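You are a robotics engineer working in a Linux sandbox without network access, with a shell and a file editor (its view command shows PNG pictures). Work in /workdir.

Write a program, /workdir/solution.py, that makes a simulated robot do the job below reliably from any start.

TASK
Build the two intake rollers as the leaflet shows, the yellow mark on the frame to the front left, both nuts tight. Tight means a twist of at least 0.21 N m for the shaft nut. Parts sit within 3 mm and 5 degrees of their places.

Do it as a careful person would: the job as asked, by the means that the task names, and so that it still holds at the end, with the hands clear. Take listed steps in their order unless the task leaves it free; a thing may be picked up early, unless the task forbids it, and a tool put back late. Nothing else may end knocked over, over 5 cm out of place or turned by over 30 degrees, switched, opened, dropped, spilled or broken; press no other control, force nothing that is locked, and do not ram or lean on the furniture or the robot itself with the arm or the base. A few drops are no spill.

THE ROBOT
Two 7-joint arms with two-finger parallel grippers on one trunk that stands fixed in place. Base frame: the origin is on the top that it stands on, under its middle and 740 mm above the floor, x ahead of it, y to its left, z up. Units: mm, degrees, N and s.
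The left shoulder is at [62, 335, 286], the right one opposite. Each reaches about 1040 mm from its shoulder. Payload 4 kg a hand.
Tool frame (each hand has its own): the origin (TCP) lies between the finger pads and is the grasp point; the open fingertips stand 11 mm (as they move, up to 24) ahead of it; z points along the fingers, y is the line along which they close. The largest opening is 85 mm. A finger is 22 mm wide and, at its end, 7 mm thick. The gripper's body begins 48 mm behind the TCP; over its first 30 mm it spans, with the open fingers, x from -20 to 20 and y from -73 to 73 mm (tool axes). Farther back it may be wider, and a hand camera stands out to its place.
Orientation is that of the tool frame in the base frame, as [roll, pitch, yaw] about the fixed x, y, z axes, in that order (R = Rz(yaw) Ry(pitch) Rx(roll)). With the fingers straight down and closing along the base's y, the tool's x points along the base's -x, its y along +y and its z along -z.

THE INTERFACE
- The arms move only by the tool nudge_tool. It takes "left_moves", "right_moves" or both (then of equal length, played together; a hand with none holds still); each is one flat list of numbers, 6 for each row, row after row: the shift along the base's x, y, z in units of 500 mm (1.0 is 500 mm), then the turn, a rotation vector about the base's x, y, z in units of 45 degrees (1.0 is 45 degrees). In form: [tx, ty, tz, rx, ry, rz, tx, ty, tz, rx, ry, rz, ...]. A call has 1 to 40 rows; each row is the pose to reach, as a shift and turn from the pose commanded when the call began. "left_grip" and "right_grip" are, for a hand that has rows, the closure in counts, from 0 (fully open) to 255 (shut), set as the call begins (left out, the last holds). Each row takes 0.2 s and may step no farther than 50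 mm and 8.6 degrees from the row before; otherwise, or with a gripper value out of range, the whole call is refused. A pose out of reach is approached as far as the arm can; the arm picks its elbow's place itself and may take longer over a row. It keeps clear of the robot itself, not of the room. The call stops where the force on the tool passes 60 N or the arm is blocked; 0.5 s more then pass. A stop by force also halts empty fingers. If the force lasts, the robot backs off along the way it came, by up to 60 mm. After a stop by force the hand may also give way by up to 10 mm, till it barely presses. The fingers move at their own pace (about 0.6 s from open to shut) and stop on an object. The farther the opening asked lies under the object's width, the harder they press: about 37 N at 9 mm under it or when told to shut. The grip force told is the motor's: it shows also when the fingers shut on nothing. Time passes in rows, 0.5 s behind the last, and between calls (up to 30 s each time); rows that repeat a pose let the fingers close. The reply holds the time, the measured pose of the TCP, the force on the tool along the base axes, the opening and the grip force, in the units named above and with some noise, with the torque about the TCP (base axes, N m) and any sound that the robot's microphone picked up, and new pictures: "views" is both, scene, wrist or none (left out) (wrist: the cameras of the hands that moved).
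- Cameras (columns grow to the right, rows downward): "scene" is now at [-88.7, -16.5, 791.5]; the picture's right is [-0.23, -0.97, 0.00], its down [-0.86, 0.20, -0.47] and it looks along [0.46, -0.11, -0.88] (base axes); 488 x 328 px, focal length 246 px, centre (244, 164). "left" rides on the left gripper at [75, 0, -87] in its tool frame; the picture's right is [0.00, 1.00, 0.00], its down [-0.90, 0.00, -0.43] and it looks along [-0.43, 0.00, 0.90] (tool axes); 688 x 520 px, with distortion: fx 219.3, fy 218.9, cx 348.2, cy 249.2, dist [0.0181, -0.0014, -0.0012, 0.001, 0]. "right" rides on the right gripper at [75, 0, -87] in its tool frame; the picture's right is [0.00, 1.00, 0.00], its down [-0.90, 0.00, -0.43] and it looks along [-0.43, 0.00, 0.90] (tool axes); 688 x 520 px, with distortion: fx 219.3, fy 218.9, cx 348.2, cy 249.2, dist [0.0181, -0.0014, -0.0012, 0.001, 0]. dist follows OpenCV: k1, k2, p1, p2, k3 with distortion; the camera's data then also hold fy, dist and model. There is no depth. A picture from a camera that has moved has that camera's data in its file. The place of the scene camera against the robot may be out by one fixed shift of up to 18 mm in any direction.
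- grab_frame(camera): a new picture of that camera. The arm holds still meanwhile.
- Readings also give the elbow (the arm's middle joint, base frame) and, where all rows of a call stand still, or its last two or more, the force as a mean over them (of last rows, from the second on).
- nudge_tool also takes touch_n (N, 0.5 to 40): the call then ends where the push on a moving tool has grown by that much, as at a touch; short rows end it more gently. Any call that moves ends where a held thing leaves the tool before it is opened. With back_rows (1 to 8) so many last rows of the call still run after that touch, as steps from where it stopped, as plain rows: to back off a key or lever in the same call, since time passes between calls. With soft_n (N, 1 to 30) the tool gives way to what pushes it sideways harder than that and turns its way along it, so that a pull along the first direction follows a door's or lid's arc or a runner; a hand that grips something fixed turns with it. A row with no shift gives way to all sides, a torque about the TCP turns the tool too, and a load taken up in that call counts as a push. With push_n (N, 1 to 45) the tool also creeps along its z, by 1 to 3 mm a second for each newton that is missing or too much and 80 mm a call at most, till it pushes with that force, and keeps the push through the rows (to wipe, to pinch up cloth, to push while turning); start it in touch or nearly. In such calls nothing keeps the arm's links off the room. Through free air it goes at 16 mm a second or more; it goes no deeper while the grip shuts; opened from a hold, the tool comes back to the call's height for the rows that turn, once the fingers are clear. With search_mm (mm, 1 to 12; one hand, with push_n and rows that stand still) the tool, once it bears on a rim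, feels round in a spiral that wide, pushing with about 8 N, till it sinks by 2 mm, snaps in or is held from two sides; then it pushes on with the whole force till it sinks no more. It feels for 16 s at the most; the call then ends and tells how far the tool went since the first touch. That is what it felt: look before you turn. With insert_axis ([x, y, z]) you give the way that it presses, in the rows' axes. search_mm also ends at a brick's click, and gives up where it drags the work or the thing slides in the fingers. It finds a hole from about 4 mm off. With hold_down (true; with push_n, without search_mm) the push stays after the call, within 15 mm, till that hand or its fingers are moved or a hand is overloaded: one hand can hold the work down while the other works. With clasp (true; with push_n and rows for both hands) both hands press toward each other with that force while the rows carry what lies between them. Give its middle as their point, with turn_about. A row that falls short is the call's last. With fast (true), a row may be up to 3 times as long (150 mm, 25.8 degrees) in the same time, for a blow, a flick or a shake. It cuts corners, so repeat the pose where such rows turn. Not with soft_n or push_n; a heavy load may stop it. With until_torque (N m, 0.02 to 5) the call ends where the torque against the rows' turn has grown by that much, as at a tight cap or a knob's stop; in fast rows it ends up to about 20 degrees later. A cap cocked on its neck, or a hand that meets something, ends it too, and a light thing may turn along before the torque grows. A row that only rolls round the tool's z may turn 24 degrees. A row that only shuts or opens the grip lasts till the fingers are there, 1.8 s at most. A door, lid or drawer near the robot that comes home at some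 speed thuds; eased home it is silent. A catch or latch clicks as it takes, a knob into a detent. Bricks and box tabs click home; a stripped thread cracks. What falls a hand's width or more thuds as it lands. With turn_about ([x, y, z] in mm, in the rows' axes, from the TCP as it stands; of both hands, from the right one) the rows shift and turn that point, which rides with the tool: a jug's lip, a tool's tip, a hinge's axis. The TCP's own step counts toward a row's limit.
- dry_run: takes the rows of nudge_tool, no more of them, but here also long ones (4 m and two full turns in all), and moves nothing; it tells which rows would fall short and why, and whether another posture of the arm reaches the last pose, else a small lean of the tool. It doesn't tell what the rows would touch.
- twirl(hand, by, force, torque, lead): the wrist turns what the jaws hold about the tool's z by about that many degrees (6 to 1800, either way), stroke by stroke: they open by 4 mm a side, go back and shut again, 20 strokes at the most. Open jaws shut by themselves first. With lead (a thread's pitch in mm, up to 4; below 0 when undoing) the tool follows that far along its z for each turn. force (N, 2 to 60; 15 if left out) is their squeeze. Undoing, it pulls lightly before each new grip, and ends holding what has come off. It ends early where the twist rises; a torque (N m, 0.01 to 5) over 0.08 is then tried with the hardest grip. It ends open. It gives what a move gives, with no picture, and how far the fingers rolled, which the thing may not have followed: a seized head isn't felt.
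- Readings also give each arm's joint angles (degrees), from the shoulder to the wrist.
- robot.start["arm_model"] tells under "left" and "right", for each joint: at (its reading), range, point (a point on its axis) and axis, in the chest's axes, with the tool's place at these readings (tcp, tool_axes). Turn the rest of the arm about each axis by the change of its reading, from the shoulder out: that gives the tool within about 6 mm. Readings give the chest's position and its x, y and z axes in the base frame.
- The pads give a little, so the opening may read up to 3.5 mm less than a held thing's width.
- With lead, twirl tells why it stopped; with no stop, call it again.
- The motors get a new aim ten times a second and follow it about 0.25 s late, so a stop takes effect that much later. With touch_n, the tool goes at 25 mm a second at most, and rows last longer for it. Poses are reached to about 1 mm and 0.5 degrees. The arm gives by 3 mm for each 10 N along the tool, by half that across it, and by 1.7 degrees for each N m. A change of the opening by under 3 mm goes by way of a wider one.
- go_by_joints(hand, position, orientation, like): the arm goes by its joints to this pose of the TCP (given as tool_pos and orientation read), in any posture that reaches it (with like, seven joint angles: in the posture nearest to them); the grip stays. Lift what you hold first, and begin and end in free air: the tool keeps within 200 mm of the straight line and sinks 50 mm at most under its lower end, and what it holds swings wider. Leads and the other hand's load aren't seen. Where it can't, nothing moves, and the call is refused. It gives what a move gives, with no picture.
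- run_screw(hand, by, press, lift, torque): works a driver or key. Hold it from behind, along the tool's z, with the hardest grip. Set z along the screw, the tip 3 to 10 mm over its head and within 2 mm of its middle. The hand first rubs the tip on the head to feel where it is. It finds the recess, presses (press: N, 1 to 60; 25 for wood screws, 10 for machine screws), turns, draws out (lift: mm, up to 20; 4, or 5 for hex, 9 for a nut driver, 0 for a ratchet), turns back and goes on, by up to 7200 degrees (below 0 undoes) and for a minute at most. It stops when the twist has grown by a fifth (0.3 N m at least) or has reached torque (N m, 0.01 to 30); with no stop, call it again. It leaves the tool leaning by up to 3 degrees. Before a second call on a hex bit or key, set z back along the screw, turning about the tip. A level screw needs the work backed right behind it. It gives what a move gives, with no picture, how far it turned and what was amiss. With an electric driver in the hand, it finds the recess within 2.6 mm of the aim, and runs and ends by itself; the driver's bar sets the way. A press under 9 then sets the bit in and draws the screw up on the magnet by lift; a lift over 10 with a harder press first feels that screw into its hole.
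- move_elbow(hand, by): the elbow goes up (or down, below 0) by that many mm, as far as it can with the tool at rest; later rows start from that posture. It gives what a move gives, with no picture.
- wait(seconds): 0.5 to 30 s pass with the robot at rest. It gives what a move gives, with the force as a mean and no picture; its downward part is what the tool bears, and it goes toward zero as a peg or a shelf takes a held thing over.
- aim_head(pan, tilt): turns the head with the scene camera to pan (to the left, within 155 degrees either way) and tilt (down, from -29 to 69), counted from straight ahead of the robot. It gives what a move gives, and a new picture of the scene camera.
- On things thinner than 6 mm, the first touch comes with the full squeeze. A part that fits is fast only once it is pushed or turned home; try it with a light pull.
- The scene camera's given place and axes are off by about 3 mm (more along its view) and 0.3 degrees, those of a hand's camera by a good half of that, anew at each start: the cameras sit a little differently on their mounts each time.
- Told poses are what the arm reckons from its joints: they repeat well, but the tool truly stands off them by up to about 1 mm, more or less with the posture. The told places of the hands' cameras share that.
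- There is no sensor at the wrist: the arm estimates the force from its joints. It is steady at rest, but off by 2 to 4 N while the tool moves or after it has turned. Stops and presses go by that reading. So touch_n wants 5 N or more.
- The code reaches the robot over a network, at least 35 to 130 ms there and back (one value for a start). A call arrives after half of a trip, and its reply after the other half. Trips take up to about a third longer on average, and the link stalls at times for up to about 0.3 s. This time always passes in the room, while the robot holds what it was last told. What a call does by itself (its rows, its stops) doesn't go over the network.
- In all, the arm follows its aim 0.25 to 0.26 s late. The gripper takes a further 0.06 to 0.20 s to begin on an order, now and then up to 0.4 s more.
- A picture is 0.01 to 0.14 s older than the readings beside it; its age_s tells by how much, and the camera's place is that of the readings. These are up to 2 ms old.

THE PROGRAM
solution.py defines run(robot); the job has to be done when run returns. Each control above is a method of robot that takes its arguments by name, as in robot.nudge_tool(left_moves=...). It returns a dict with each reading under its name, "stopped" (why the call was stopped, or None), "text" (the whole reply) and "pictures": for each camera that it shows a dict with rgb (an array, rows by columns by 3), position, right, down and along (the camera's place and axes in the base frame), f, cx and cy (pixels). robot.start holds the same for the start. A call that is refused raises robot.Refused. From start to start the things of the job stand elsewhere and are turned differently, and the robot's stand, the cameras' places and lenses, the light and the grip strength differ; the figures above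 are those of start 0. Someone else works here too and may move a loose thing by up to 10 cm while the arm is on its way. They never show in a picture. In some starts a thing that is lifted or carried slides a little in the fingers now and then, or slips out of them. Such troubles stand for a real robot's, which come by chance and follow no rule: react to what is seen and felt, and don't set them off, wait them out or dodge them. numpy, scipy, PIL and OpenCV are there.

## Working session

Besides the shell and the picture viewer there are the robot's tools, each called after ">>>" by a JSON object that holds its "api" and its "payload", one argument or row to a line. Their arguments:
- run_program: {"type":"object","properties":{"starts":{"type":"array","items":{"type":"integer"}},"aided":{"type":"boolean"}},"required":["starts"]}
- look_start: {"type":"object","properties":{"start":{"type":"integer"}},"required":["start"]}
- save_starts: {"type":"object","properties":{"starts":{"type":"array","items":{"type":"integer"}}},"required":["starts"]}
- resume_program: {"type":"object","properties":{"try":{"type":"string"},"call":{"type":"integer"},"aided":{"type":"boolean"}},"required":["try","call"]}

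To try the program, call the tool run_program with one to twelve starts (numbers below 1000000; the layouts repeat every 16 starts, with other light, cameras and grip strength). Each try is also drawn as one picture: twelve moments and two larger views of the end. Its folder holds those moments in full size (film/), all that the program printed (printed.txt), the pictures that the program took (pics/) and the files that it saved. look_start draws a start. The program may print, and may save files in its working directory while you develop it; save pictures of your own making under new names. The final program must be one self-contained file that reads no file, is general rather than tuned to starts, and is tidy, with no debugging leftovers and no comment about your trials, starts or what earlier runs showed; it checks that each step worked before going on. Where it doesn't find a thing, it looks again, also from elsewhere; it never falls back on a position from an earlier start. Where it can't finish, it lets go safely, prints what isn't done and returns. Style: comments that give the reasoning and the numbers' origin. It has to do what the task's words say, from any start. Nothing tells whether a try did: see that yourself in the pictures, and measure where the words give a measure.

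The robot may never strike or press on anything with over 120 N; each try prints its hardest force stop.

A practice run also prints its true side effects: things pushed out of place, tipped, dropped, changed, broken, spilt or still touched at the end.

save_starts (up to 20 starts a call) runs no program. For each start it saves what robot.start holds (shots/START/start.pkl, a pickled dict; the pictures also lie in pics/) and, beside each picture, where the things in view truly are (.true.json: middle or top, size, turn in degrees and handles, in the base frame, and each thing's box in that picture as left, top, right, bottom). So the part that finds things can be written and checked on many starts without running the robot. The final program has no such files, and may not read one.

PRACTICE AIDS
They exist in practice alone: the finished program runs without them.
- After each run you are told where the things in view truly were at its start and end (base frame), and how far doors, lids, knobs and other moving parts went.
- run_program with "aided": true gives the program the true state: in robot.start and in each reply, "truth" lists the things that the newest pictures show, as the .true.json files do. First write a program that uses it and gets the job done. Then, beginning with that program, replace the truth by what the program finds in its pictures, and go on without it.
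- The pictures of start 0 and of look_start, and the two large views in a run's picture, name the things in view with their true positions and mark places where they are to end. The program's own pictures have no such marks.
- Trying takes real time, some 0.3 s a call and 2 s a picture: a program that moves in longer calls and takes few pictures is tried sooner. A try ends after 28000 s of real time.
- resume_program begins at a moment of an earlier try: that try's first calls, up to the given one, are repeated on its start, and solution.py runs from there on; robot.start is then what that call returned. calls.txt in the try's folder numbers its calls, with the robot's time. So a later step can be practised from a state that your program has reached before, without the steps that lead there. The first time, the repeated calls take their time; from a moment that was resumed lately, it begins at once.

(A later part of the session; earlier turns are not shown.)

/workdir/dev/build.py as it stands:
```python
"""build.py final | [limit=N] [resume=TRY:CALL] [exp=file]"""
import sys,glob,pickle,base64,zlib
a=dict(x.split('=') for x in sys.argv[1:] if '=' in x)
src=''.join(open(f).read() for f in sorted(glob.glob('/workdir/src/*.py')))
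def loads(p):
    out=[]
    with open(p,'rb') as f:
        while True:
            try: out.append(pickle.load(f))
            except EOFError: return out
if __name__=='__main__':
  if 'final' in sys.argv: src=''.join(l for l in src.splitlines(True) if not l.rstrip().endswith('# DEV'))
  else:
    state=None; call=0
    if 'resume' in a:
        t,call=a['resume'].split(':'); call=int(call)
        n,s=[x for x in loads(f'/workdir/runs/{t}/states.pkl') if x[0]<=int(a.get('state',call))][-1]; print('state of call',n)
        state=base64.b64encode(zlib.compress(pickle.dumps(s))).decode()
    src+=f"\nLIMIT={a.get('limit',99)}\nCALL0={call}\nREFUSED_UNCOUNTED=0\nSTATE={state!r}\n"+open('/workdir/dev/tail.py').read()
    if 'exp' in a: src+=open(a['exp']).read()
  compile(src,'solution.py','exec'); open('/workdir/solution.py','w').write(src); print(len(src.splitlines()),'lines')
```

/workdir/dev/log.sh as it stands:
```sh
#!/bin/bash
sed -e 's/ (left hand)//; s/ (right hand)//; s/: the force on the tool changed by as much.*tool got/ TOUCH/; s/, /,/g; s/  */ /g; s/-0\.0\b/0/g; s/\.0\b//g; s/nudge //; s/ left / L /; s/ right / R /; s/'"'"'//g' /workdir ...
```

```bash
cd /workdir; bash dev/log.sh 020_start17 | awk '/checkpoint.*\(7 7\)/{p=1} p' | grep -v "^board\|pic" | cut -c1-260
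```

```text
== checkpoint 300 (7 7) clock 493.50 real 840
#301 t496 go_by L -> [455.7 715.9 363.7] F [0.5 1.1 -1.2] op 33.20 [-0.7 -0.1 -0.6 0.2 0.1 -0.2 0]
travel R [493.8 -264.6 41.2] cost 0.00 [0] (1) [33 25 35 94 -15 66 6] [32 44 35 107 -38 41 25]
#302 t502 go_by R -> [494 -264.3 228] F [2.9 -1.5 -0.6] op 33.20 [0 -1.2 -0.1 1 0.6 -0.2 -0.3]
#303 t504 R 5 [-80.2 0.3 -126.8 -0.1 0.1 0.2] {right_grip: 101} -> [413.7 -264.9 101.1] F [4.2 -1.2 0.1] op 51.30
#305 t505 R 4 [80.1 0.3 0.1 0 -0.1 0.1] -> [493.6 -264.5 100.8] F [3.6 0 -0.6] op 51.30
found ((plate [494.6 -264.6 26] 0.00 30.07 0.83))
travel R [494.6 -264.6 41.2] cost 0.00 [0] () [33 25 35 94 -15 66 6] [32 44 35 107 -38 41 25]
#307 t506 R 2 [1 -0.1 -19.6 0 -0.2 0.6] {right_grip: 101} -> [495.3 -264.3 81.4] F [2.8 -2.7 -0.7] op 51.30
#308 t509 R 10 [-0.7 -0.3 -40.2 -0.1 0 -0.3] {touch_n: 8} -> [493.9 -264.7 41.9] F [1.3 1.3 -0.2] op 51.30
#309 t510 R 2 [0 0 0 0 0 0] {right_grip: 170} -> [494 -264.7 42] F [1.3 1.3 0.1] op 38.10
#310 t513 R 9 [0.6 0.1 186 0.5 0.1 0.2] -> [494.7 -264.6 228] F [-0.7 1.6 -1.3] op 38.10
held plate [0.7 -0.2 16.6] moved [0.1 0.2 -0.6] [0 1.2 -0.2] 0.67
travel R [495.3 88.3 170.2] cost 0.00 [0] (1) [43 43 0 56 -1 79 47] [43 46 0 63 -1 71 47]
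#312 t515 go_by R -> [519.4 -11.3 226.2] F [-1.9 1.4 -0.4] op 28.40 [-4.9 -6.3 8 12.3 -4.6 -5.1 -10.8] heard: thud stopped: the held thing L the tool; the commanded pose is now the measured one
== TROUBLE plate the part slipped out of the fingers
travel R [488.6 -105.5 216.6] cost 32.00 [0] (2) [20 22 0 97 -15 53 60] [20 22 0 98 -15 51 61]
#313 t516 R 4 [-30.8 -94.2 1.8 13.5 -5.3 5.2] -> [491.2 -110.6 228.4] F [-0.8 1.8 -0.6] op 28.40
#314 t518 R 2 [-2.6 5.1 -11.8 -0.1 -0.1 1.2] {right_grip: 0} -> [488.4 -105.2 216.5] F [-2.6 1.1 1.3] op 85.10
found ((plate [513.7 -208.5 26] 0.00 49.93 0.76))
travel R [513.7 -208.5 47.2] cost 8.00 [8.8] (2 1) [15 26 0 88 0 66 5] [15 41 0 101 0 38 5]
#316 t519 R 2 [0 0 11.5 0 0 0] -> [488.2 -105.5 227.3] F [-2.6 1.5 0.7] op 85.10
#317 t523 go_by R -> [514.2 -208.9 228.4] F [-0.7 1.8 -0.5] op 85.10 [0.2 -0.1 0.6 0.1 -0.2 -0.1 0.5]
#318 t524 R 5 [-75.7 -26.9 -121.2 0 0.2 -0.1] {right_grip: 101} -> [438.1 -235.7 106.9] F [0.8 2.1 0.4] op 51.30
#320 t526 R 4 [75.6 27.2 0.3 0 -0.1 -0.1] -> [514.2 -208.4 107.4] F [-0.7 1.3 0.3] op 51.30
found ((plate [514.3 -209.9 22.5] 6.09 48.59 0.75))
travel R [515.4 -207.9 43.5] cost 8.00 [166.8] () [18 29 0 83 4 72 -1] [18 44 0 96 6 45 -4]
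#322 t527 R 2 [1.2 0.5 -23.9 -5.3 2.8 -1.6] {right_grip: 101} -> [515 -207.8 83.4] F [0 0.6 -0.6] op 51.30
#323 t529 R 9 [0.4 -0.1 -39.9 -0.2 0.1 0.3] {touch_n: 8} -> [515.2 -208.2 43.5] F [0.2 -0.1 0.9] op 51.30
#324 t530 R 2 [0 0 0 0 0 0] {right_grip: 170} -> [515.3 -208.2 43.7] F [0 0.5 1.5] op 38.10
#325 t533 R 9 [0.1 0.3 184.3 -0.1 -0.3 0] -> [515.6 -207.4 227.8] F [0.1 0.9 -1.6] op 38.10
held plate [-0.1 -0.2 23.4] moved [-0.5 -0.2 -2.1] [-0.1 0.4 -0.1] 0.65
travel R [495.3 89.4 177.1] cost 0.00 [0] (1) [44 44 0 55 0 81 46] [44 46 0 61 0 73 46]
#327 t536 go_by R -> [495.6 89.4 228.3] F [-2.1 0.8 0.2] op 38.10 [-1.1 0.1 -2.3 0 1.7 0 -0.8]
#328 t537 R 3 [-0.3 0 -24.9 0.1 0.1 -0.1] -> [495.1 89 203.1] F [-1.3 1 0] op 38.10
#329 t539 R 7 [0.6 -139.4 0 0 0 0] -> [495.3 -50.6 203.3] F [-1.5 1.3 -0.3] op 38.10
held plate [0.9 0.3 23.4] moved [0.5 1 0] [0 0 -0.1] 0.59
tip [0.2 0.7 0]
#331 t541 R 6 [0.2 110.1 0 0 0 0] -> [495.7 59.9 202.6] F [-1.3 -0.4 -0.1] op 38.10
held plate [0.6 0.1 23.5] moved [-0.3 -0.3 0] [0.2 0 0.1] 0.59
tip [0.4 0.4 0]
studs 110.08 -0.05
#333 t542 R 3 [-0.3 29.6 2.8 -0.3 -0.1 -0.2] -> [495.8 89.6 205.5] F [-1.9 0.3 0.7] op 38.10
#334 t543 R 3 [-0.4 -0.1 -5.1 0.1 0.1 -0.1] {touch_n: 8} -> [495 89.3 200.4] F [-0.7 -0.2 -0.9] op 38.10
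#335 t545 R 5 [0.4 0.2 -10 0.1 0.1 0.4] {touch_n: 6} -> [495.8 89.9 191] F [0.1 -0.9 -1.7] op 38.10
entry [0.3 0.3] -6.45 [0.1 -0.9 -1.7]
entry [0.3 0.3] -6.45 [0.1 -0.9 -1.7]
entry [0.3 0.3] -6.45 [0.1 -0.9 -1.7]
#336 t546 R 5 [0 0 -15.9 0 0 0] {touch_n: 10} -> [495.5 89.8 176.4] F [0.3 0.8 1.1] op 38.10
seat 1.30 [0.3 0.8 1.1]
held plate [0.5 0.1 23.1] moved [0.1 -0.1 0.4] [-0.9 0 0] 0.58
holes [0.9 -1.5]
#338 t548 R 2 [0 0 0 0 0 0] {right_grip: 109} -> [495.4 89.6 175.1] F [2.1 1.2 -0.8] op 49.30
#339 t549 R 3 [0 0 30 0 0 0] -> [495.6 89.7 205.2] F [2.4 1.1 -1.9] op 49.30
#340 t550 R 3 [0 0 22.8 0 0 0] -> [495.6 89.6 228.2] F [1.1 1.1 -1.6] op 49.30
== checkpoint 340 (8 8) clock 549.90 real 928
#341 t553 go_by R -> [643.3 -379.9 299.4] F [2.4 -0.3 -1.3] op 49.30 [0.6 -0.1 1.4 0.2 -0.9 -0.3 0.9]
#342 t556 go_by R -> [406.9 -756.4 357.7] F [3.8 0.9 -0.7] op 49.30 [0.5 0.2 1.1 -0.4 -0.7 0.4 0.8]
travel L [476.7 461.4 39.6] cost 0.00 [0] (2) [-18 22 0 95 0 64 102] [-18 39 0 108 0 33 102]
#343 t558 L 9 [20.6 -253.9 -135.5 -6.4 27.2 -27.5] -> [476.7 461 228.3] F [-1.6 0.5 -0.9] op 33.20
#344 t560 L 5 [-8.4 80 -128.7 0.1 0 0.2] {left_grip: 126} -> [467.7 541.9 99.3] F [-1.2 0 -0.5] op 43.10
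#346 t561 L 4 [9 -80.5 0.3 -0.3 0.1 -0.3] -> [476.7 460.8 99.8] F [-0.3 1.3 -1.7] op 43.10
found ((nut [406.6 448.9 19] 0.00 59.61 0.85) (nut [475.4 460.7 19] 0.00 0.38 0.84))
travel L [475.4 460.7 39.6] cost 0.00 [0] () [-17 21 0 95 0 64 89] [-17 39 0 108 0 33 89]
#348 t563 L 3 [-1.3 -0.1 -20.2 0.2 -0.2 12] {left_grip: 126} -> [475.6 460.6 79.2] F [-0.9 0.6 0] op 43.10
#349 t566 L 9 [-0.2 0.1 -39.6 -0.3 -0.2 0.3] {touch_n: 8} -> [475.2 461.1 40.1] F [0.3 0.4 -1.8] op 43.10
#350 t567 L 2 [0 0 0 0 0 0] {left_grip: 198} -> [475.3 461.1 40.3] F [0 0.4 -1.6] op 27.50
#351 t570 L 9 [0.1 -0.4 187.7 0.1 0 0] -> [475.8 460.7 228] F [0.5 0.6 -2] op 27.50
held nut [0.2 0.1 21.3] moved [-0.1 0.1 0] [0 0 0] 0.54
travel L [495.6 35.3 186] cost 0.00 [7.3] (1) [34 33 0 76 0 71 98] [34 35 0 80 0 65 98]
#353 t573 go_by L -> [495.4 35 228.1] F [-1.1 -0.7 1] op 27.50 [-1.5 -0.1 -2.2 0.2 1.1 -0.3 -0.7]
#354 t574 L 3 [0.2 0.3 -23.8 0.2 0.1 0.1] -> [495.5 35.6 204.1] F [-2.5 -2.5 1.3] op 27.50
#355 t576 L 4 [50.2 55.1 0 0 0 0] -> [546.2 90.9 203.7] F [-0.7 -3.9 0.8] op 27.50
held nut [0 -0.2 21.3] moved [0.4 0 0] [0 0 0] 0.63
tip None
#357 t577 L 3 [0 0 24.3 0 0 0] -> [545.9 90.3 228.7] F [-1.2 -2.8 0.1] op 27.50
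#358 t578 L 4 [60.7 66.5 0 0 0 0] -> [606.5 157.4 229] F [-2.1 -4.3 0.1] op 27.50
held nut [1.5 0 21.3] moved [-1.2 -1 0] [0 0 0] 0.65
frame 0.08
== TROUBLE nut the frame is not in sight
held nut [1.6 -0.1 21.3] moved [0 0 0] [0 0 0] 0.64
travel L [496.4 36.4 185.9] cost 0.00 [7.3] (2) [34 33 0 76 0 71 99] [34 35 0 80 0 65 99]
#361 t580 L 6 [-110.1 -121 -1 -0.2 -0.1 0] -> [496.1 36.3 228] F [-0.4 -1.2 -0.4] op 27.50
#362 t581 L 3 [0.3 0.1 -23.7 -0.2 -0.1 0] -> [497.2 36.6 203.9] F [-0.7 -1.6 1.2] op 27.50
#363 t583 L 4 [48.8 53.3 0 0 0 0] -> [545.5 90 203.2] F [-0.4 -2.8 1.6] op 27.50
held nut [1.4 0.1 21.3] moved [-0.1 0.2 0] [0 0 0] 0.60
tip [-0.3 -0.2 0]
#365 t584 L 4 [-49.3 -54 2.1 0.4 0.1 0] -> [496.4 35.9 206.1] F [-1.3 -1 -0.3] op 27.50
#366 t585 L 2 [-0.2 0.1 -4.8 0 0 0.1] {touch_n: 8} -> [496.2 35.6 200.7] F [0.4 -0.7 0.8] op 27.50
#367 t586 L 5 [0 0.4 -9.4 0 0 0] {touch_n: 6} -> [496.5 35.5 199.5] F [0.6 -0.4 0.7] op 27.50 stopped in row 4 TOUCH
entry [0.3 -0.5] 1.20 [0.6 -0.4 0.7]
#368 t590 L 13 [0 0 0 0 0 0] {push_n: 4,insert_axis: [0,0,-1]} -> [496.6 35.4 199.5] F [-0.4 0.2 4.7] op 27.50
entry [0.4 -0.6] 1.20 [-0.4 0.2 4.7]
#369 t593 L 13 [0 0 0 0 0 0] {push_n: 4,insert_axis: [0,0,-1]} -> [495 34.7 196.1] F [-1.3 -1.5 3.2] op 27.50
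entry [-1.2 -1.3] -2.20 [-1.3 -1.5 3.2]
#370 t594 L 3 [1.2 1.3 5.2 0.1 -0.1 0.1] {touch_n: 8} -> [495.3 34.9 198] F [-2.1 -3.6 -0.9] op 27.50
#371 t595 L 4 [0.9 1.1 -6.7 0.2 -0.2 0.2] {touch_n: 6} -> [495.1 34.7 196.1] F [0.1 0 0.2] op 27.50 stopped in row 4 TOUCH
entry [-1.1 -1.2] -2.20 [0.1 0 0.2]
#372 t598 L 13 [0 0 0 0 0 0] {push_n: 4,insert_axis: [0,0,-1]} -> [495.2 34.6 196.1] F [-0.6 0.5 3.6] op 27.50
entry [-1 -1.4] -2.20 [-0.6 0.5 3.6]
#373 t602 L 13 [0 0 0 0 0 0] {push_n: 4,insert_axis: [0,0,-1]} -> [494.7 34.8 196.1] F [-0.4 0 4.8] op 27.50
entry [-1.5 -1.2] -2.20 [-0.4 0 4.8]
#374 t603 L 3 [1.5 1.2 5.2 0 -0.1 -0.1] {touch_n: 8} -> [495.5 35.1 198] F [-2 -2.5 -1.1] op 27.50
#375 t604 L 4 [0.7 0.9 -6.7 0.1 -0.4 0.1] {touch_n: 6} -> [495.5 34.7 196] F [-0.4 -1.4 1.7] op 27.50 stopped in row 4 TOUCH
entry [-0.7 -1.3] -2.29 [-0.4 -1.4 1.7]
#376 t607 L 13 [0 0 0 0 0 0] {push_n: 4,insert_axis: [0,0,-1]} -> [495.1 34.7 196] F [0.6 -1.4 4.1] op 27.50
entry [-1.1 -1.3] -2.30 [0.6 -1.4 4.1]
#377 t610 L 13 [0 0 0 0 0 0] {push_n: 4,insert_axis: [0,0,-1]} -> [495 34.7 196] F [1.1 -1 3.8] op 27.50
entry [-1.2 -1.3] -2.30 [1.1 -1 3.8]
== TROUBLE nut the part does not go on
#378 t611 L 3 [0 0 32 0 0 0] -> [495.2 34.6 227.3] F [-0.5 -0.1 -1.8] op 27.50
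held nut [1.4 0.1 21.3] moved [0 0 0] [0 0 0] 0.64
travel L [494.9 36.5 186] cost 0.00 [7.3] (1) [34 33 0 76 0 71 38] [34 35 0 81 0 64 38]
#380 t615 go_by L -> [494.7 36.7 228.4] F [0.4 2 -5.4] op 27.50 [0.6 0 1.5 -0.1 -0.9 0.1 1.2]
#381 t616 L 3 [0.2 -0.2 -24.1 0 -0.1 0.3] -> [495.1 36.2 203.8] F [0 2.3 -4.3] op 27.50
#382 t618 L 4 [-23 70 0 0 0 0] -> [471.7 106.7 204.5] F [0.9 2.7 -3.4] op 27.50
held nut [2.2 -0.1 21.3] moved [0.4 -0.7 0] [0 0 0] 0.64
tip [-0.1 -0.4 0]
#384 t619 L 4 [22.7 -69.9 0.8 0 -0.1 -0.2] -> [494.2 35.9 204.8] F [-0.2 3.8 -5.1] op 27.50
#385 t620 L 2 [0.2 0.9 -3.5 -0.1 0.3 -0.2] {touch_n: 8} -> [495.3 37.3 203.9] F [-0.4 -1.3 4] op 27.50
#386 t621 L 6 [-0.9 -0.5 -12.6 0.1 -0.1 0.3] {touch_n: 6} -> [495.4 37.6 203.9] F [-0.4 0.7 1.5] op 27.50 stopped in row 3 TOUCH
entry [1 0.8] 5.60 [-0.4 0.7 1.5]
#387 t624 L 13 [0 0 0 0 0 0] {push_n: 4,insert_axis: [0,0,-1]} -> [494.9 37.6 203.9] F [-0.4 0.4 4] op 27.50
entry [0.5 0.8] 5.60 [-0.4 0.4 4]
#388 t628 L 13 [0 0 0 0 0 0] {push_n: 4,insert_axis: [0,0,-1]} -> [494.8 37.4 203.9] F [-1 0.2 5.2] op 27.50
entry [0.4 0.6] 5.60 [-1 0.2 5.2]
#389 t628 L 2 [-0.4 -0.6 -2.6 0.1 -0.2 0.3] {touch_n: 8} -> [495.2 36.6 204] F [-1.2 1.9 7.7] op 27.50
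#390 t630 L 6 [-0.8 0.2 -12.7 0 0.4 -0.2] {touch_n: 6} -> [495.3 36.6 203.9] F [-0.7 1.4 1.5] op 27.50 stopped in row 3 TOUCH
entry [1 -0.2] 5.60 [-0.7 1.4 1.5]
#391 t633 L 13 [0 0 0 0 0 0] {push_n: 4,insert_axis: [0,0,-1]} -> [495.6 36.6 203.9] F [-1.2 0.2 4] op 27.50
entry [1.4 -0.2] 5.60 [-1.2 0.2 4]
#392 t636 L 13 [0 0 0 0 0 0] {push_n: 4,insert_axis: [0,0,-1]} -> [495.4 37.4 203.8] F [0.4 0.7 4.2] op 27.50
entry [1.1 0.6] 5.50 [0.4 0.7 4.2]
#393 t637 L 2 [-1 -0.6 -2.5 -0.1 0.2 -0.2] {touch_n: 8} -> [495.5 37.4 203.8] F [0.7 2.1 7.6] op 27.50
#394 t638 L 6 [-1.1 -0.6 -12.5 0.1 0.1 0.1] {touch_n: 6} -> [495.4 37.3 203.8] F [0.2 0.2 1] op 27.50 stopped in row 3 TOUCH
entry [1.1 0.5] 5.51 [0.2 0.2 1]
#395 t641 L 13 [0 0 0 0 0 0] {push_n: 4,insert_axis: [0,0,-1]} -> [494 37 203.8] F [0.7 0.8 3.8] op 27.50
entry [-0.4 0.1] 5.51 [0.7 0.8 3.8]
#396 t644 L 13 [0 0 0 0 0 0] {push_n: 4,insert_axis: [0,0,-1]} -> [494.5 35 200.4] F [1.3 -3.1 3.9] op 27.50
entry [0.1 -2] 2.12 [1.3 -3.1 3.9]
== TROUBLE nut the part does not go on
#397 t646 L 3 [0 0 27.6 0 0 0] -> [494.5 36.7 226.1] F [-1.2 0.1 1.7] op 27.50
held nut [-3.3 -0.1 32.5] moved [-1.7 5.3 -11.2] [3.4 1.1 0.3] 0.66
travel L [496.4 34.4 197.3] cost 0.00 [0] (1) [35 31 0 80 2 66 -23] [35 32 0 83 2 61 -23]
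#399 t650 go_by L -> [496.1 34.3 227.7] F [-0.7 -0.3 -1.3] op 27.50 [0.3 0.1 0.8 -0.2 -0.6 0.2 0.6]
#400 t650 L 2 [0.3 0.1 -12 0 -0.2 0.1] -> [496 34.6 216.5] F [1 0.7 -0.9] op 27.50
#401 t652 L 4 [-67.9 15.9 0 0 0 0] -> [428.4 50.7 216.3] F [-0.1 0.8 -2.3] op 27.50
held nut [-3.1 -0.2 32.5] moved [0.3 0 0] [0 0 0] 0.76
tip [-3.6 -0.8 0]
#403 t653 L 4 [64.1 -17 0.4 -0.1 0.3 0.1] -> [493.1 33.2 216.1] F [-0.5 0.2 -1.2] op 27.50
#404 t654 L 2 [-0.6 0.5 -3.4 0 0 -0.4] {touch_n: 8} -> [492.5 33.7 213.2] F [1.5 0 0.2] op 27.50
#405 t656 L 5 [0 0 -10.5 0 0 0.1] {touch_n: 6} -> [492.4 34.1 204.8] F [-1.7 0.5 3.2] op 27.50
entry [-0.2 0.4] -4.87 [-1.7 0.5 3.2]
entry [-0.2 0.4] -4.87 [-1.7 0.5 3.2]
entry [-0.2 0.4] -4.87 [-1.7 0.5 3.2]
#406 t657 L 2 [0 0 0 0 0 0] {push_n: 8} -> [492.4 34 204.7] F [-2.1 0.8 6.7] op 27.50
#407 t658 L 2 [0 0 0 0 0 0] {left_grip: 147} -> [492.2 34.1 204.7] F [-0.8 -0.8 -0.2] op 36.10
#408 t660 L 2 [-0.6 0 0 0.8 3.4 0.2] -> [491.5 33.9 200.6] F [-1.1 0.5 -0.5] op 35.60
#409 t662 twirl L {by: 1800,lead: 1.25,torque: 0.4} -> [491.5 33.8 200.6] F [-1.3 1.1 -1.4] op 0.00 heard: thud,thud fingers rolled: 0 strokes: 0 stopped: the jaws are shut,and hold nothing
twirl [34.5 33.9 0.2 79.5 0 66.5 -21.9] [-13 -28 -2]
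#410 t664 twirl L {by: 1800,lead: 1.25,torque: 0.3} -> [491.5 33.8 200.5] F [-1.3 1.2 -1.3] op 0.00 fingers rolled: 0 strokes: 0 stopped: the jaws are shut,and hold nothing
twirl [34.5 33.9 0.2 79.5 0 66.5 -21.9] [-14 -27 -2]
#411 t666 twirl L {by: 1800,lead: 1.25,torque: 0.3} -> [491.5 33.8 200.5] F [-1.4 1.1 -1.4] op 0.00 fingers rolled: 0 strokes: 0 stopped: the jaws are shut,and hold nothing
twirl [34.5 33.9 0.2 79.5 0 66.5 -21.9] [-14 -28 -2]
#412 t668 twirl L {by: 1800,lead: 1.25,torque: 0.3} -> [491.5 33.8 200.5] F [-1.3 1.3 -1.3] op 0.00 fingers rolled: 0 strokes: 0 stopped: the jaws are shut,and hold nothing
twirl [34.5 33.9 0.2 79.5 0 66.5 -21.9] [-19 -28 -4]
#413 t670 twirl L {by: 1800,lead: 1.25,torque: 0.3} -> [491.5 33.8 200.5] F [-1.2 1.2 -1.5] op 0.00 fingers rolled: 0 strokes: 0 stopped: the jaws are shut,and hold nothing
twirl [34.5 33.9 0.2 79.5 0 66.5 -21.9] [-19 -29 -3]
#414 t672 twirl L {by: 1800,lead: 1.25,torque: 0.3} -> [491.5 33.8 200.5] F [-1.3 1 -1.6] op 0.00 fingers rolled: 0 strokes: 0 stopped: the jaws are shut,and hold nothing
twirl [34.5 33.9 0.2 79.5 0 66.5 -21.9] [-14 -29 -6]
#415 t674 twirl L {by: 1800,lead: 1.25,torque: 0.3} -> [491.5 33.8 200.5] F [-1.1 1.3 -1.9] op 0.00 fingers rolled: 0 strokes: 0 stopped: the jaws are shut,and hold nothing
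twirl [34.5 33.9 0.2 79.5 0 66.5 -21.9] [-19 -27 -5]
#416 t676 twirl L {by: 1800,lead: 1.25,torque: 0.3} -> [491.5 33.8 200.5] F [-1.3 1.2 -1.8] op 0.00 fingers rolled: 0 strokes: 0 stopped: the jaws are shut,and hold nothing
twirl [34.5 33.9 0.2 79.5 0 66.5 -21.9] [-16 -29 -6]
#417 t678 twirl L {by: 1800,lead: 1.25,torque: 0.3} -> [491.5 33.8 200.5] F [-1.2 1.1 -2.1] op 0.00 fingers rolled: 0 strokes: 0 stopped: the jaws are shut,and hold nothing
twirl [34.5 33.9 0.2 79.5 0 66.5 -21.9] [-13 -29 -4]
#418 t680 twirl L {by: 1800,lead: 1.25,torque: 0.3} -> [491.5 33.8 200.5] F [-1.1 1.2 -2.2] op 0.00 fingers rolled: 0 strokes: 0 stopped: the jaws are shut,and hold nothing
twirl [34.5 33.9 0.2 79.5 0 66.5 -21.9] [-13 -27 -6]
#419 t681 L 2 [0.1 0.3 4.2 0 0 0] -> [491.6 33.9 204.8] F [-0.7 1.6 -2.1] op 0.00
#420 t683 twirl L {by: 1800,lead: 1.25,torque: 0.4} -> [491.6 33.9 204.6] F [-0.8 1.4 -2] op 0.00 fingers rolled: 0 strokes: 0 stopped: the jaws are shut,and hold nothing
twirl [34.5 33.7 0.2 79.1 0 67.1 -21.9] [-26 -33 -10]
#421 t685 twirl L {by: 1800,lead: 1.25,torque: 0.3} -> [491.6 33.9 204.6] F [-0.6 1.4 -2.1] op 0.00 fingers rolled: 0 strokes: 0 stopped: the jaws are shut,and hold nothing
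twirl [34.5 33.7 0.2 79.1 0 67.1 -21.9] [-29 -29 -7]
#422 t687 twirl L {by: 1800,lead: 1.25,torque: 0.3} -> [491.6 33.9 204.6] F [-0.6 1.3 -2] op 0.00 fingers rolled: 0 strokes: 0 stopped: the jaws are shut,and hold nothing
twirl [34.5 33.7 0.2 79.1 0 67.1 -21.9] [-27 -30 -6]
#423 t689 twirl L {by: 1800,lead: 1.25,torque: 0.3} -> [491.6 33.9 204.6] F [-0.8 1.6 -1.8] op 0.00 fingers rolled: 0 strokes: 0 stopped: the jaws are shut,and hold nothing
twirl [34.5 33.7 0.2 79.1 0 67.1 -21.9] [-32 -35 -7]
#424 t692 twirl L {by: 1800,lead: 1.25,torque: 0.3} -> [491.6 33.9 204.6] F [-0.8 1.4 -1.8] op 0.00 fingers rolled: 0 strokes: 0 stopped: the jaws are shut,and hold nothing
twirl [34.5 33.7 0.2 79.1 0 67.1 -21.9] [-27 -36 -8]
#425 t694 twirl L {by: 1800,lead: 1.25,torque: 0.3} -> [491.6 33.9 204.6] F [-0.9 1.5 -1.5] op 0.00 fingers rolled: 0 strokes: 0 stopped: the jaws are shut,and hold nothing
twirl [34.5 33.7 0.2 79.1 0 67.1 -21.9] [-29 -35 -6]
#426 t696 twirl L {by: 1800,lead: 1.25,torque: 0.3} -> [491.6 33.9 204.6] F [-0.8 1.5 -1.5] op 0.00 fingers rolled: 0 strokes: 0 stopped: the jaws are shut,and hold nothing
twirl [34.5 33.7 0.2 79.1 0 67.1 -21.9] [-30 -32 -5]
#427 t698 twirl L {by: 1800,lead: 1.25,torque: 0.3} -> [491.6 33.9 204.6] F [-0.6 1.9 -1.4] op 0.00 fingers rolled: 0 strokes: 0 stopped: the jaws are shut,and hold nothing
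twirl [34.5 33.7 0.2 79.1 0 67.1 -21.9] [-35 -29 -6]
#428 t700 twirl L {by: 1800,lead: 1.25,torque: 0.3} -> [491.6 33.9 204.6] F [-0.7 2.1 -1.4] op 0.00 fingers rolled: 0 strokes: 0 stopped: the jaws are shut,and hold nothing
twirl [34.5 33.7 0.2 79.1 0 67.1 -21.9] [-39 -33 -3]
#429 t702 twirl L {by: 1800,lead: 1.25,torque: 0.3} -> [491.6 33.9 204.6] F [-0.7 2 -1.4] op 0.00 fingers rolled: 0 strokes: 0 stopped: the jaws are shut,and hold nothing
twirl [34.5 33.7 0.2 79.1 0 67.1 -21.9] [-37 -31 -3]
#430 t703 L 2 [0 0.2 0.1 0 0 0] -> [491.6 33.9 204.6] F [-0.6 2.1 -1.5] op 0.00
#431 t704 L 3 [0 0 23.4 0 0 0] -> [491 34.1 228.4] F [-1.3 0.4 -0.9] op 0.00
== checkpoint 431 (9 8) clock 703.80 real 1368
travel L [406.6 448.9 39.6] cost 0.00 [0] (1) [9 15 35 107 -10 61 -114] [6 39 35 121 -42 32 -84]
#432 t709 go_by L -> [406.9 449.4 228.4] F [-1.8 -6.3 5.8] op 0.00 [1.8 -0.8 2.2 0.9 0.3 0.1 0.2]
#433 t711 L 5 [64.4 -47.6 -128.8 -0.1 0 0] {left_grip: 126} -> [471.2 400.8 99.3] F [-4.8 -3 4] op 43.60
#435 t712 L 4 [-64.6 48.1 0.3 0.1 0.1 0.1] -> [406.1 449.3 99.6] F [-4 -4.7 4.1] op 43.60
found ((nut [406.8 448.5 19] 0.00 0.38 0.82))
travel L [406.8 448.5 39.6] cost 0.00 [0] () [9 15 35 107 -10 61 -114] [6 39 35 121 -42 32 -84]
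#437 t714 L 2 [0.7 -0.8 -20 0.1 0.2 0] {left_grip: 126} -> [406.2 448.7 79.3] F [-2 -4.8 4.2] op 43.60
#438 t716 L 9 [0.6 -0.2 -39.7 0.2 -0.1 0.1] {touch_n: 8} -> [408.1 449.1 40.2] F [-0.7 1.1 0.2] op 43.60
#439 t717 L 2 [0 0 0 0 0 0] {left_grip: 198} -> [407.7 448.5 39.8] F [-1 0.2 0.5] op 29.70
#440 t720 L 9 [-0.9 0 188.2 -0.2 -0.2 -0.3] -> [406.3 448.7 228.9] F [-1.3 -0.2 -0.5] op 29.70
held nut [0.8 0.4 20.8] moved [0.1 0.4 0] [0 0 0] 0.62
travel L [493 143.7 185.4] cost 0.00 [9.4] (1) [23 26 0 88 0 66 -107] [23 29 0 92 0 59 -108]
#442 t722 go_by L -> [493.3 143.1 228] F [-0.3 4.4 -4.4] op 29.70 [0.8 -0.1 1.5 0.1 -0.7 -0.1 0.7]
#443 t723 L 3 [-0.3 0.6 -24.2 0 0.1 0] -> [492.6 144.3 203.6] F [0.6 2.5 -2.9] op 29.70
#444 t725 L 4 [-6.8 -74 0 0 0 0] -> [485.9 70.2 203.6] F [-0.2 2.4 -3.5] op 29.70
held nut [0.9 0.5 20.8] moved [0.2 0.1 0] [0 0 0] 0.64
tip [1.1 -0.9 0]
#446 t726 L 4 [8 72.5 1.2 0.1 0.1 -0.1] -> [493.7 143.1 205.7] F [0 2.2 -4.1] op 29.70
#447 t727 L 2 [0.2 -0.4 -4.9 -0.2 -0.1 0.3] {touch_n: 8} -> [494.2 142.5 199.7] F [0.8 0.7 -0.6] op 29.70
#448 t728 L 4 [-0.3 0.2 -8.9 -0.2 -0.1 -0.2] {touch_n: 6} -> [493.9 143.2 193.8] F [-2.3 2.9 3.9] op 29.70
entry [0.1 0.4] -4.00 [-2.3 2.9 3.9]
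entry [0.1 0.4] -4.00 [-2.3 2.9 3.9]
entry [0.1 0.4] -4.00 [-2.3 2.9 3.9]
#449 t729 L 2 [0 0 0 0 0 0] {push_n: 8} -> [493.9 143.2 193.8] F [-2.1 1.2 6.8] op 29.70
#450 t731 L 2 [0 0 0 0 0 0] {left_grip: 141} -> [493.9 143.2 193.8] F [0 0.5 0.2] op 37.60
#451 t732 L 2 [0.6 0.4 0 0 0.2 0.3] -> [494.2 143.1 189.1] F [-0.3 0.3 -0.2] op 37.60
#452 t796 twirl L {by: 1800,lead: 1.25,torque: 0.4} -> [493.9 144.4 185.5] F [-4 -6.9 9.4] op 44.00 fingers rolled: 1030 strokes: 6
twirl [-11.3 42.8 -60.9 90.8 39.8 70.3 168.8] [124 28 -12]
#453 t868 twirl L {by: 1770,lead: 1.25,torque: 0.4} -> [494.5 144 182.2] F [-2 -8.7 9.2] op 43.60 fingers rolled: 910 strokes: 6
twirl [-14 46.5 -67.2 91.1 44.4 72.4 175.3] [168 73 -31]
#454 t906 twirl L {by: 860,lead: 1.25,torque: 0.4} -> [494.1 144.4 182] F [0.4 -1 0.9] op 41.60 fingers rolled: 258 strokes: 4 stopped: the twist at the wrist rose to the torque asked for
twirl [4.4 32 -28.6 91.8 16.7 60.3 55.7] [17 18 -25]
#455 t918 twirl L {by: 602,lead: 1.25,torque: 0.4} -> [494.1 144.5 182] F [-1 0.1 2.1] op 41.60 fingers rolled: 1 strokes: 2 stopped: the twist at the wrist rose to the torque asked for
twirl [4 32.3 -29.4 91.6 17.3 60.6 58.9] [-2 1 -8]
#456 t919 L 4 [0 0 46 0 0 0] -> [493.6 144.7 227.6] F [-0.4 0.6 0.7] op 41.60
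== checkpoint 456 (9 9) clock 919.20 real 2140
#457 t922 go_by L -> [362.4 795 366.3] F [-2.1 1.9 -0.2] op 41.60 [0.1 -0.2 0.3 0.3 -0.1 -0.4 0.1]
== end 457 real 2143
```

```bash
cd /workdir; bash dev/log.sh 020_start18 | awk '/checkpoint.*\(7 6\)/{p=1} p' | grep  "pic\|tip\|frame\|TROUB\|held" | cut -c1-200 | head -50; sed -n 330,400p src/e_bench.py
```

```text
#357 pic right
#359 pic right
#364 pic right
held long [-5.3 0.6 16.5] moved [0.6 -0.4 5.1] [0 0 0] 0.80
#367 pic right
held long [-4.4 0.9 16.8] moved [-0.2 0.9 0.3] [3.6 2.1 -0.7] 0.76
tip [1.2 -0.6 0]
#378 pic right
#380 pic right
#385 pic right
held plate [0.8 0.4 11.8] moved [1.4 -0.4 3.4] [0 0.2 0.2] 0.65
#389 pic right
held plate [0.8 0.9 16.2] moved [0.5 0 -4.3] [-0.3 0 -0.1] 0.69
tip None
#392 pic right
held plate [0.9 0.8 16.3] moved [-0.1 0.1 -0.2] [0 0 0] 0.70
frame 0.12
== TROUBLE plate the frame is not in sight
#393 pic right
held plate [0.7 0.8 16.6] moved [0 -0.2 -0.3] [0 0 0] 0.70
#397 pic right
held plate [1.1 1.1 16.2] moved [0.3 0.4 0.4] [0 0 0] 0.68
tip None
#400 pic right
held plate [0.8 0.6 16.2] moved [-0.5 -0.3 0] [0 0 0.1] 0.70
frame 0.13
== TROUBLE plate the frame is not in sight
#401 pic right
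held plate [1 0.6 16.3] moved [0 0.2 -0.1] [0.1 0 0] 0.70
#406 pic right
held plate [1.2 0.4 19.3] moved [-0.2 0.3 -2.9] [-0.4 0 0] 0.71
tip None
#409 pic right
held plate [1.1 0.5 19.4] moved [0.1 -0.1 -0.2] [0 0 -0.1] 0.71
frame 0.19
== TROUBLE plate the stud was not where it should be
#410 pic right
held plate [1.3 0.5 19.3] moved [0 0.1 0.1] [0 0 0] 0.71
#415 pic right
held plate [1.3 0.6 19.2] moved [0.1 -0.1 0.1] [0 -0.4 -0.1] 0.70
tip None
#417 pic right
held plate [1.1 0.5 19.4] moved [-0.2 0.1 -0.2] [0 0.1 0] 0.71
frame 0.06
== TROUBLE plate the frame is not in sight
#418 pic right
held plate [1.1 0.5 19.6] moved [0 0 -0.2] [0 0 0] 0.71
#423 pic right
held plate [1.3 0.3 19.4] moved [0.2 0.2 0.2] [0 -0.1 -0.1] 0.69
tip None
    tried whatever their colour. Coloured kinds go first, as their shade and glare would pass for spacers."""
    found, mark = [], apply(bench.frame, (*MARK, FRAME_TOP))
    spots = colour_spots(views, bench, middle, half)

    def is_new(place):
        return all(part.distance(place[None])[0] > 6 for part in [*known, *found])

    def sightings(kind):
        for part in expected:
            if part.kind == kind:
                again = locate(views, bench, kind, part.place)
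                again.score += 0.08 * (np.linalg.norm(again.place - part.place) < 6)
                yield again
        fresh = [spot for spot in spots[kind] if is_new(spot[1]) and (kind != 'nut' or np.hypot(*(spot[1] - mark)[:2]) > 15)]
        for colour, place in fresh[:bench.unbuilt(kind) + (6 if kind == 'long' else 2)]:
            likely = ramp(colour, 0.0, 0.45 if kind == 'short' else 0.25)
            if likely > SIGHTING:
                part = locate(views, bench, kind, place)
                part.score *= likely
                yield part

    for kinds in (WHEELS, ('plate',), ('nut',), ('short', 'long')):
        parts = [part for kind in kinds if bench.unbuilt(kind) for part in sightings(kind)]
        for part in sorted(parts, key=lambda part: -part.score):
            if part.score > SIGHTING and is_new(part.place):
                found.append(part)
    return bench.likeliest(found)


def locate_held(view, tool, load):
    """Pose of a held part, and the share of its edges found. The pads leave it free to slide between them, to tip about
    the line on which they close and to roll about its bore."""
    shape, expected = SHAPES[load.kind], tool @ load.pose
    bore = expected[:3, 2]
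    axes = np.c_[unit(np.cross(tool[:3, 1], bore)), tool[:3, 1], bore]
    if abs(bore @ tool[:3, 1]) > 0.7:       # held by its faces
        axes = tool[:3, :3]

    def outline(view, where):
        """Where the part sinks into a pad, the edge is the pad's."""
        rows = shape.outline(view, where)
        x, y, _ = np.abs(apply(inverse(tool) @ where, rows[:, :3])).T
        return rows[(x > PAD_HALF) | (y < view.opening / 2 - 1.2)]

    slides = lattice(np.arange(-12, 12.1, 0.8), [0], np.arange(-9, 9.1, 1.5))
    best = (-np.inf, expected)
    for tip, roll in product(range(-24, 25, 4), (-10, -5, 0, 5, 10) if load.kind in WHEELS else (0,)):
        guess = pose(expected[:3, 3], turn(axes[:, 1] * tip) @ turn(bore * roll) @ expected[:3, :3])
        score = edge_match(view, guess, outline(view, guess)[::2], slides @ axes.T)
        score -= 0.004 * (np.linalg.norm(slides, axis=1) + abs(tip) / 2)        # most likely it is where it was
        if score.max() > best[0]:
            best = (score.max(), shifted(guess, axes @ slides[score.argmax()]))
    moved = fit_outline([view], best[1], outline, (1, 1, 1, 0, 1, 1), (2, 1.5, 1.2, 1.2), axes=axes)
    if load.kind != 'nut':
        return moved
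    # The nut's knurled rim tells its distance to 5 mm only, so that stays as it was unless it clearly fits worse.
    unmoved = fit_outline([view], expected, outline, SLIDE, (3, 2, 1.5, 1.2), axes=axes)
    return moved if moved[1] > unmoved[1] + 0.15 else unmoved


def locate_tip(view, place):
    """The flat end of a stud near a place, or None. From plumb above it mirrors the ceiling light, so it is a bright
    disc within its dark chamfer."""
    shifts = place + lattice(np.arange(-5.4, 5.5, 0.3), np.arange(-5.4, 5.5, 0.3), [0])
    inside, outside = (view.colours(shifts[:, None] + circle(TIP_RADIUS + gap, 0, 20)[:, :3]).mean(-1) for gap in (-0.7, 0.9))
    guess = pose(shifts[np.minimum(inside - outside, 60).mean(1).argmax()])
    where, share = fit_outline([view], guess, lambda *_: circle(TIP_RADIUS, 0, 24), SLIDE, (1.5, 1.2), np.full(3, 1 / 3))
    return where[:3, 3] if share > 0.55 else None
```

```bash
cd /workdir/dev; cat rp.py; cat ../src/b_view.py
```

```text
"""recorded runs: R=Run('012_start1'); R.view(call); R.builder(call)"""
from lib import *
import lib
from build import loads
class Run:
    def __init__(s,name):
        s.name=name; s.dir=f'/workdir/runs/{name}'; rs=loads(s.dir+'/replies.pkl')
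        s.c0=int([l for l in open(s.dir+'/solution.py') if l.startswith('CALL0=')][0][6:])
        s.calls={s.c0+i:r for i,r in enumerate(rs)}
        n=sum(r[0]=='grab_frame' for r in rs)
        files=sorted(glob.glob(s.dir+'/pics/*.png'),key=lambda f:int(os.path.basename(f).split('_')[0]))[-n:]
        s.files=dict(zip([c for c,r in s.calls.items() if r[0]=='grab_frame'],files))
        s.states=loads(s.dir+'/states.pkl') if os.path.exists(s.dir+'/states.pkl') else []
    def pic(s,c): return cam.load(s.files[c][:-4])
    def reply(s,c):
        r=s.calls[c][2]
        if isinstance(r,str): return r
        r=dict(r)
        if c in s.files: r['pictures']={s.calls[c][1]['camera']:s.pic(c)}
        return r
    def readings(s,c):
        out={}
        for i in range(s.c0,c+1):
            if not isinstance(s.calls[i][2],str): out.update(s.calls[i][2])
        return out
    def builder(s,c):
        """builder with the last saved state and a robot that replays from call c+1 on"""
        class Robot:
            class Refused(Exception): pass
            start=s.readings(c); n=c
            def __getattr__(r,name):
                def f(**k):
                    r.n+=1
                    if r.n not in s.calls or s.calls[r.n][0]!=name: raise SystemExit(f'replay diverged at {r.n}')
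                    x=s.reply(r.n)
                    if isinstance(x,str): raise r.Refused(x)
                    return x
                return f
        b=Builder(Robot()); st=[x[1] for x in s.states if x[0]<=c]
        if st:
            st=pickle.loads(pickle.dumps(st[-1]))
            def un(d):
                if d is None: return None
                p=Part(d['kind'],d['pose']); vars(p).update(d); return p
            b.bench=Bench(None,None,None); vars(b.bench).update(st['bench']); b.bench.parts=[un(p) for p in st['parts']]; b.planner=Planner(b.bench,b.arms)
            for a,(o,g,l) in zip(b.arms,st['arms']): a.offset,a.gain,a.load=o,g,un(l)
        return b
    def view(s,c):
        b=s.builder(c-1); arm=b.arms[s.calls[c][1]['camera']=='right']; arm.load=None
        v=b.look(arm); v.tool=arm.tool; v.b=b; v.arm=arm; return v
if __name__=='__main__':   # rp.py cols scale crop TRY:call,call ...
    ims=[]
    for a in sys.argv[4:]:
        t,cs=a.split(':'); R=Run(t)
        for c in eval('['+cs+']'):
            im=R.pic(c)['rgb']
            if sys.argv[3]!='-': x0,y0,x1,y1=map(int,sys.argv[3].split(',')); im=im[y0:y1,x0:x1]
            sc=float(sys.argv[2]); ims.append(label(cv2.resize(im,None,fx=sc,fy=sc,interpolation=cv2.INTER_CUBIC if sc>1 else cv2.INTER_AREA),f'{t} #{c}'))
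    sheet(ims,int(sys.argv[1]))
# ---------------------------------------------------------------------------------------------------------------------
# Pictures, and fitting outlines to them
# ---------------------------------------------------------------------------------------------------------------------

WOOD = np.array([200.0, 160.0, 100.0])      # pictures are scaled so that the board has this colour


def sample(image, pixels, interpolation=cv2.INTER_LINEAR):
    """Values of an image at fractional pixels of any array shape."""
    flat = np.clip(pixels.reshape(-1, 2), -1e4, 1e4).astype(np.float32)
    count = len(flat)
    flat = np.resize(flat, (count // 256 + 1, 256, 2))      # remap wants a map with short sides
    values = cv2.remap(image, flat, None, interpolation, borderMode=cv2.BORDER_REPLICATE)
    return values.reshape((-1,) + image.shape[2:])[:count].reshape(pixels.shape[:-1] + image.shape[2:])


class View:
    """One picture with its camera. offset corrects the camera's told place, in the camera's own axes."""

    def __init__(self, picture, offset=(0, 0, 0), opening=None, camera=None):
        self.rgb = np.asarray(picture['rgb'], np.float32)
        self.axes = unit(np.array([picture['right'], picture['down'], picture['along']], float))
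        self.position = np.asarray(picture['position'], float) + np.asarray(offset, float) @ self.axes
        self.focal = np.array([picture['f'], picture.get('fy', picture['f'])], float)
        # The told centre counts from the picture's corner, array indices from the first pixel's middle.
        self.centre = np.array([picture['cx'], picture['cy']], float) - 0.5
        self.dist = np.array(picture.get('dist', np.zeros(5)), float)
        self.camera, self.opening = camera, opening         # its name, and the opening of the fingers in the picture
        self.gain = np.ones(3, np.float32)
        self.covered = np.zeros(self.rgb.shape[:2], np.uint8)

    def slopes(self, points):
        local = (np.asarray(points, float) - self.position) @ self.axes.T
        return np.clip(local[..., :2] / np.maximum(local[..., 2:], 1e-3), -2.2, 2.2)

    def project(self, points):
        xy = self.slopes(points)
        x, y = xy[..., 0], xy[..., 1]
        k1, k2, p1, p2, k3 = self.dist
        r2 = x * x + y * y
        scale = 1 + r2 * (k1 + r2 * (k2 + r2 * k3))
        bent = np.stack([x * scale + 2 * p1 * x * y + p2 * (r2 + 2 * x * x),
                         y * scale + p1 * (r2 + 2 * y * y) + 2 * p2 * x * y], -1)
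        return bent * self.focal + self.centre

    def cover(self, points):
        """Leave out what a convex thing with these points hides."""
        ahead = points[(points - self.position) @ self.axes[2] > 5]
        if len(ahead) > 2:
            cv2.fillConvexPoly(self.covered, cv2.convexHull(np.round(self.project(ahead)).astype(np.int32)), 1)

    def sees(self, points):
        """In the picture, not covered, and not behind this camera's own gripper (outlined in ray slopes)."""
        pixels = self.project(points)
        seen = ((pixels > 3) & (pixels < np.array(self.rgb.shape[1::-1]) - 4)).all(-1)
        seen &= sample(self.covered, pixels, cv2.INTER_NEAREST) == 0
        if self.opening is not None:
            xy = self.slopes(points)
            side, down = np.abs(xy[..., 0]), xy[..., 1]
            tip = 0.07 + 0.07 * (self.opening / 85) ** 2
            gap = self.opening / 250 - 0.02
            arms = (side > gap) & (side < gap + 0.14 + 1.5 * (down - tip)) & (down > tip)
            seen &= ~arms & (down < np.where(side > gap, 0.40, 0.58))
        return seen

    def colours(self, points):
        return sample(self.rgb, self.project(points)) * self.gain

    @cached_property
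    def edges(self):
        """Direction of the colour gradient as a doubled angle, so of either sign; of length near 1 on a clear edge."""
        gx, gy = (cv2.Sobel(self.rgb, -1, *order, scale=1 / 8) for order in ((1, 0), (0, 1)))
        xx, xy, yy = (gx * gx).mean(-1), (gx * gy).mean(-1), (gy * gy).mean(-1)
        return np.dstack([xx - yy, 2 * xy]) / (cv2.dilate(xx + yy, np.ones((3, 3))) + 30)[..., None]


def tints(rgb):
    """log(R/G) and log(G/B): they don't change with exposure, and a colour cast only shifts them."""
    logs = np.log(rgb + 5)
    return logs[..., 0] - logs[..., 1], logs[..., 1] - logs[..., 2]


def mean_over(views, points, measure, prior=0.3):
    """Mean of a colour measure over the views that see each point, drawn to zero where few do."""
    total, count = 0.0, prior
    for view in views:
        seen = view.sees(points)
        total, count = total + seen * measure(view.colours(points)), count + seen
    return total / count


def polygon(corners, z=0.0, step=2.0, closed=True):
    """Outline samples as rows of (point, direction), left out at the corners, where edges blur into each other."""
    corners = np.array(corners, float)
    if corners.shape[1] == 2:
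        corners = np.c_[corners, np.full(len(corners), z)]
    rows = []
    for a, b in zip(corners, np.roll(corners, -1, 0) if closed else corners[1:]):
        count = max(1, int(np.linalg.norm(b - a) / step) - 1)
        rows += [np.r_[a + (b - a) * (i + 1) / (count + 1), unit(b - a)] for i in range(count)]
    return np.array(rows)


def rectangle(half, z, step, middle=(0, 0)):
    return polygon(np.array([(1, 1), (-1, 1), (-1, -1), (1, -1)]) * half + middle, z, step)


def circle(radius, z, count, middle=(0, 0)):
    angle = np.arange(count) * 2 * np.pi / count
    c, s = np.cos(angle), np.sin(angle)
    return np.c_[radius * c + middle[0], radius * s + middle[1], np.full(count, z), -s, c, np.zeros(count)]


def in_picture(view, where, outline):
    """Pixels of an outline at a pose, and the unit normals there."""
    pixels = view.project(apply(where, outline[:, :3]))
    along = unit(view.project(apply(where, outline[:, :3] + 0.2 * outline[:, 3:6])) - pixels)
    return pixels, np.c_[-along[:, 1], along[:, 0]]


def edge_match(view, where, outline, shifts):
    """How well an outline lies on edges (-1 to 1), for each of some small shifts of its pose."""
    if len(outline) < 6:
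        return np.zeros(len(shifts))
    _, normals = in_picture(view, where, outline)
    doubled = np.c_[normals[:, 0] ** 2 - normals[:, 1] ** 2, 2 * normals[:, 0] * normals[:, 1]]
    pixels = view.project(apply(where, outline[:, :3]) + shifts[:, None])
    return (sample(view.edges, pixels) * doubled).sum(-1).mean(-1)


def edge_offsets(view, pixels, normals, reach, tint=None):
    """For each pixel, how far along its normal the best edge lies, and its contrast in grey levels a pixel.

    tint (weights of R, G, B) asks for edges where that mix falls outward; without it any change of colour counts.
    """
    steps = np.arange(-reach - 1, reach + 1.01, 0.5)
    profile = sample(view.rgb, pixels[:, None] + steps[:, None] * normals[:, None], cv2.INTER_CUBIC)
    change = (profile[:, :-2] - profile[:, 2:]) * view.gain
    strength = np.sqrt((change ** 2).mean(-1)) if tint is None else np.maximum(change @ tint, 0)
    steps = steps[2:-2]
    before, here, after = strength[:, :-2], strength[:, 1:-1], strength[:, 2:]
    peaks = np.where((here >= before) & (here >= after), here, 0)
    # Beyond a clear contrast, nearness decides between edges.
    best = np.argmax(peaks / (peaks + 12) * np.exp(-0.5 * (steps / reach) ** 2), 1)
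    rows = np.arange(len(best))
    a, b, c = before[rows, best], here[rows, best], after[rows, best]
    between = np.clip(0.25 * (c - a) / np.maximum(2 * b - a - c, 1e-3), -0.25, 0.25)
    return steps[best] + between, peaks[rows, best]


FLAT = (1, 1, 0, 0, 0, 1)       # freedoms of a fit: shifts along and turns about its three axes
SLIDE = (1, 1, 0, 0, 0, 0)
SHIFT = (1, 1, 1, 0, 0, 0)
LEVEL = (1, 1, 1, 0, 0, 1)
FREE = (1, 1, 1, 1, 1, 1)


def nudged(where, step):
    return pose(where[:3, 3] + step[:3], turn(step[3:]) @ where[:3, :3])


def fit_outline(views, where, outline_for, freedom, reaches, tint=None, axes=np.eye(3)):
    """Move a pose till its outline lies on the pictures' edges (robust Gauss-Newton, one round for each reach in px).

    outline_for(view, pose) gives the visible outline in the thing's own axes. Returns the pose and the share of the
    outline that has an edge right on it.
    """
    free = np.flatnonzero(freedom)
    share = 0.0
    for reach in reaches:
        slopes, offsets, contrasts = [], [], []
        for view in views:
            outline = outline_for(view, where)
            if len(outline) < 6:
                continue
            pixels, normals = in_picture(view, where, outline)
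            offset, contrast = edge_offsets(view, pixels, normals, reach, tint)
            points = apply(where, outline[:, :3])
            arms = np.radians(points - where[:3, 3])
            motions = np.stack([0 * arms + axes[:, i] if i < 3 else np.cross(axes[:, i - 3], arms) for i in free])
            slopes.append(((view.project(points + 0.1 * motions) - pixels) * normals).sum(-1).T / 0.1)
            offsets.append(offset)
            contrasts.append(contrast)
        if not slopes:
            return where, 0.0
        slope, offset, contrast = np.vstack(slopes), np.concatenate(offsets), np.concatenate(contrasts)
        trust = ramp(contrast, 2.5, 9.0)        # grain alone gives about 2.5
        step = np.zeros(6)
        for scale in (reach, reach / 2, max(0.4, reach / 4)):
            weight = trust / (1 + ((offset - slope @ step[free]) / scale) ** 2) ** 2
            normal = slope.T @ (slope * weight[:, None]) + 0.02 * np.eye(len(free))
            step[free] = np.linalg.solve(normal, slope.T @ (weight * offset))
        where = nudged(where, np.r_[axes @ step[:3], axes @ step[3:]])
        share = float(np.mean(trust * np.exp(-0.5 * ((offset - slope @ step[free]) / 0.6) ** 2)))
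    return where, share


def unhidden(outline):
    """outline_for of a fixed outline that only the gripper may hide."""
    return lambda view, where: outline[view.sees(apply(where, outline[:, :3]))]
```

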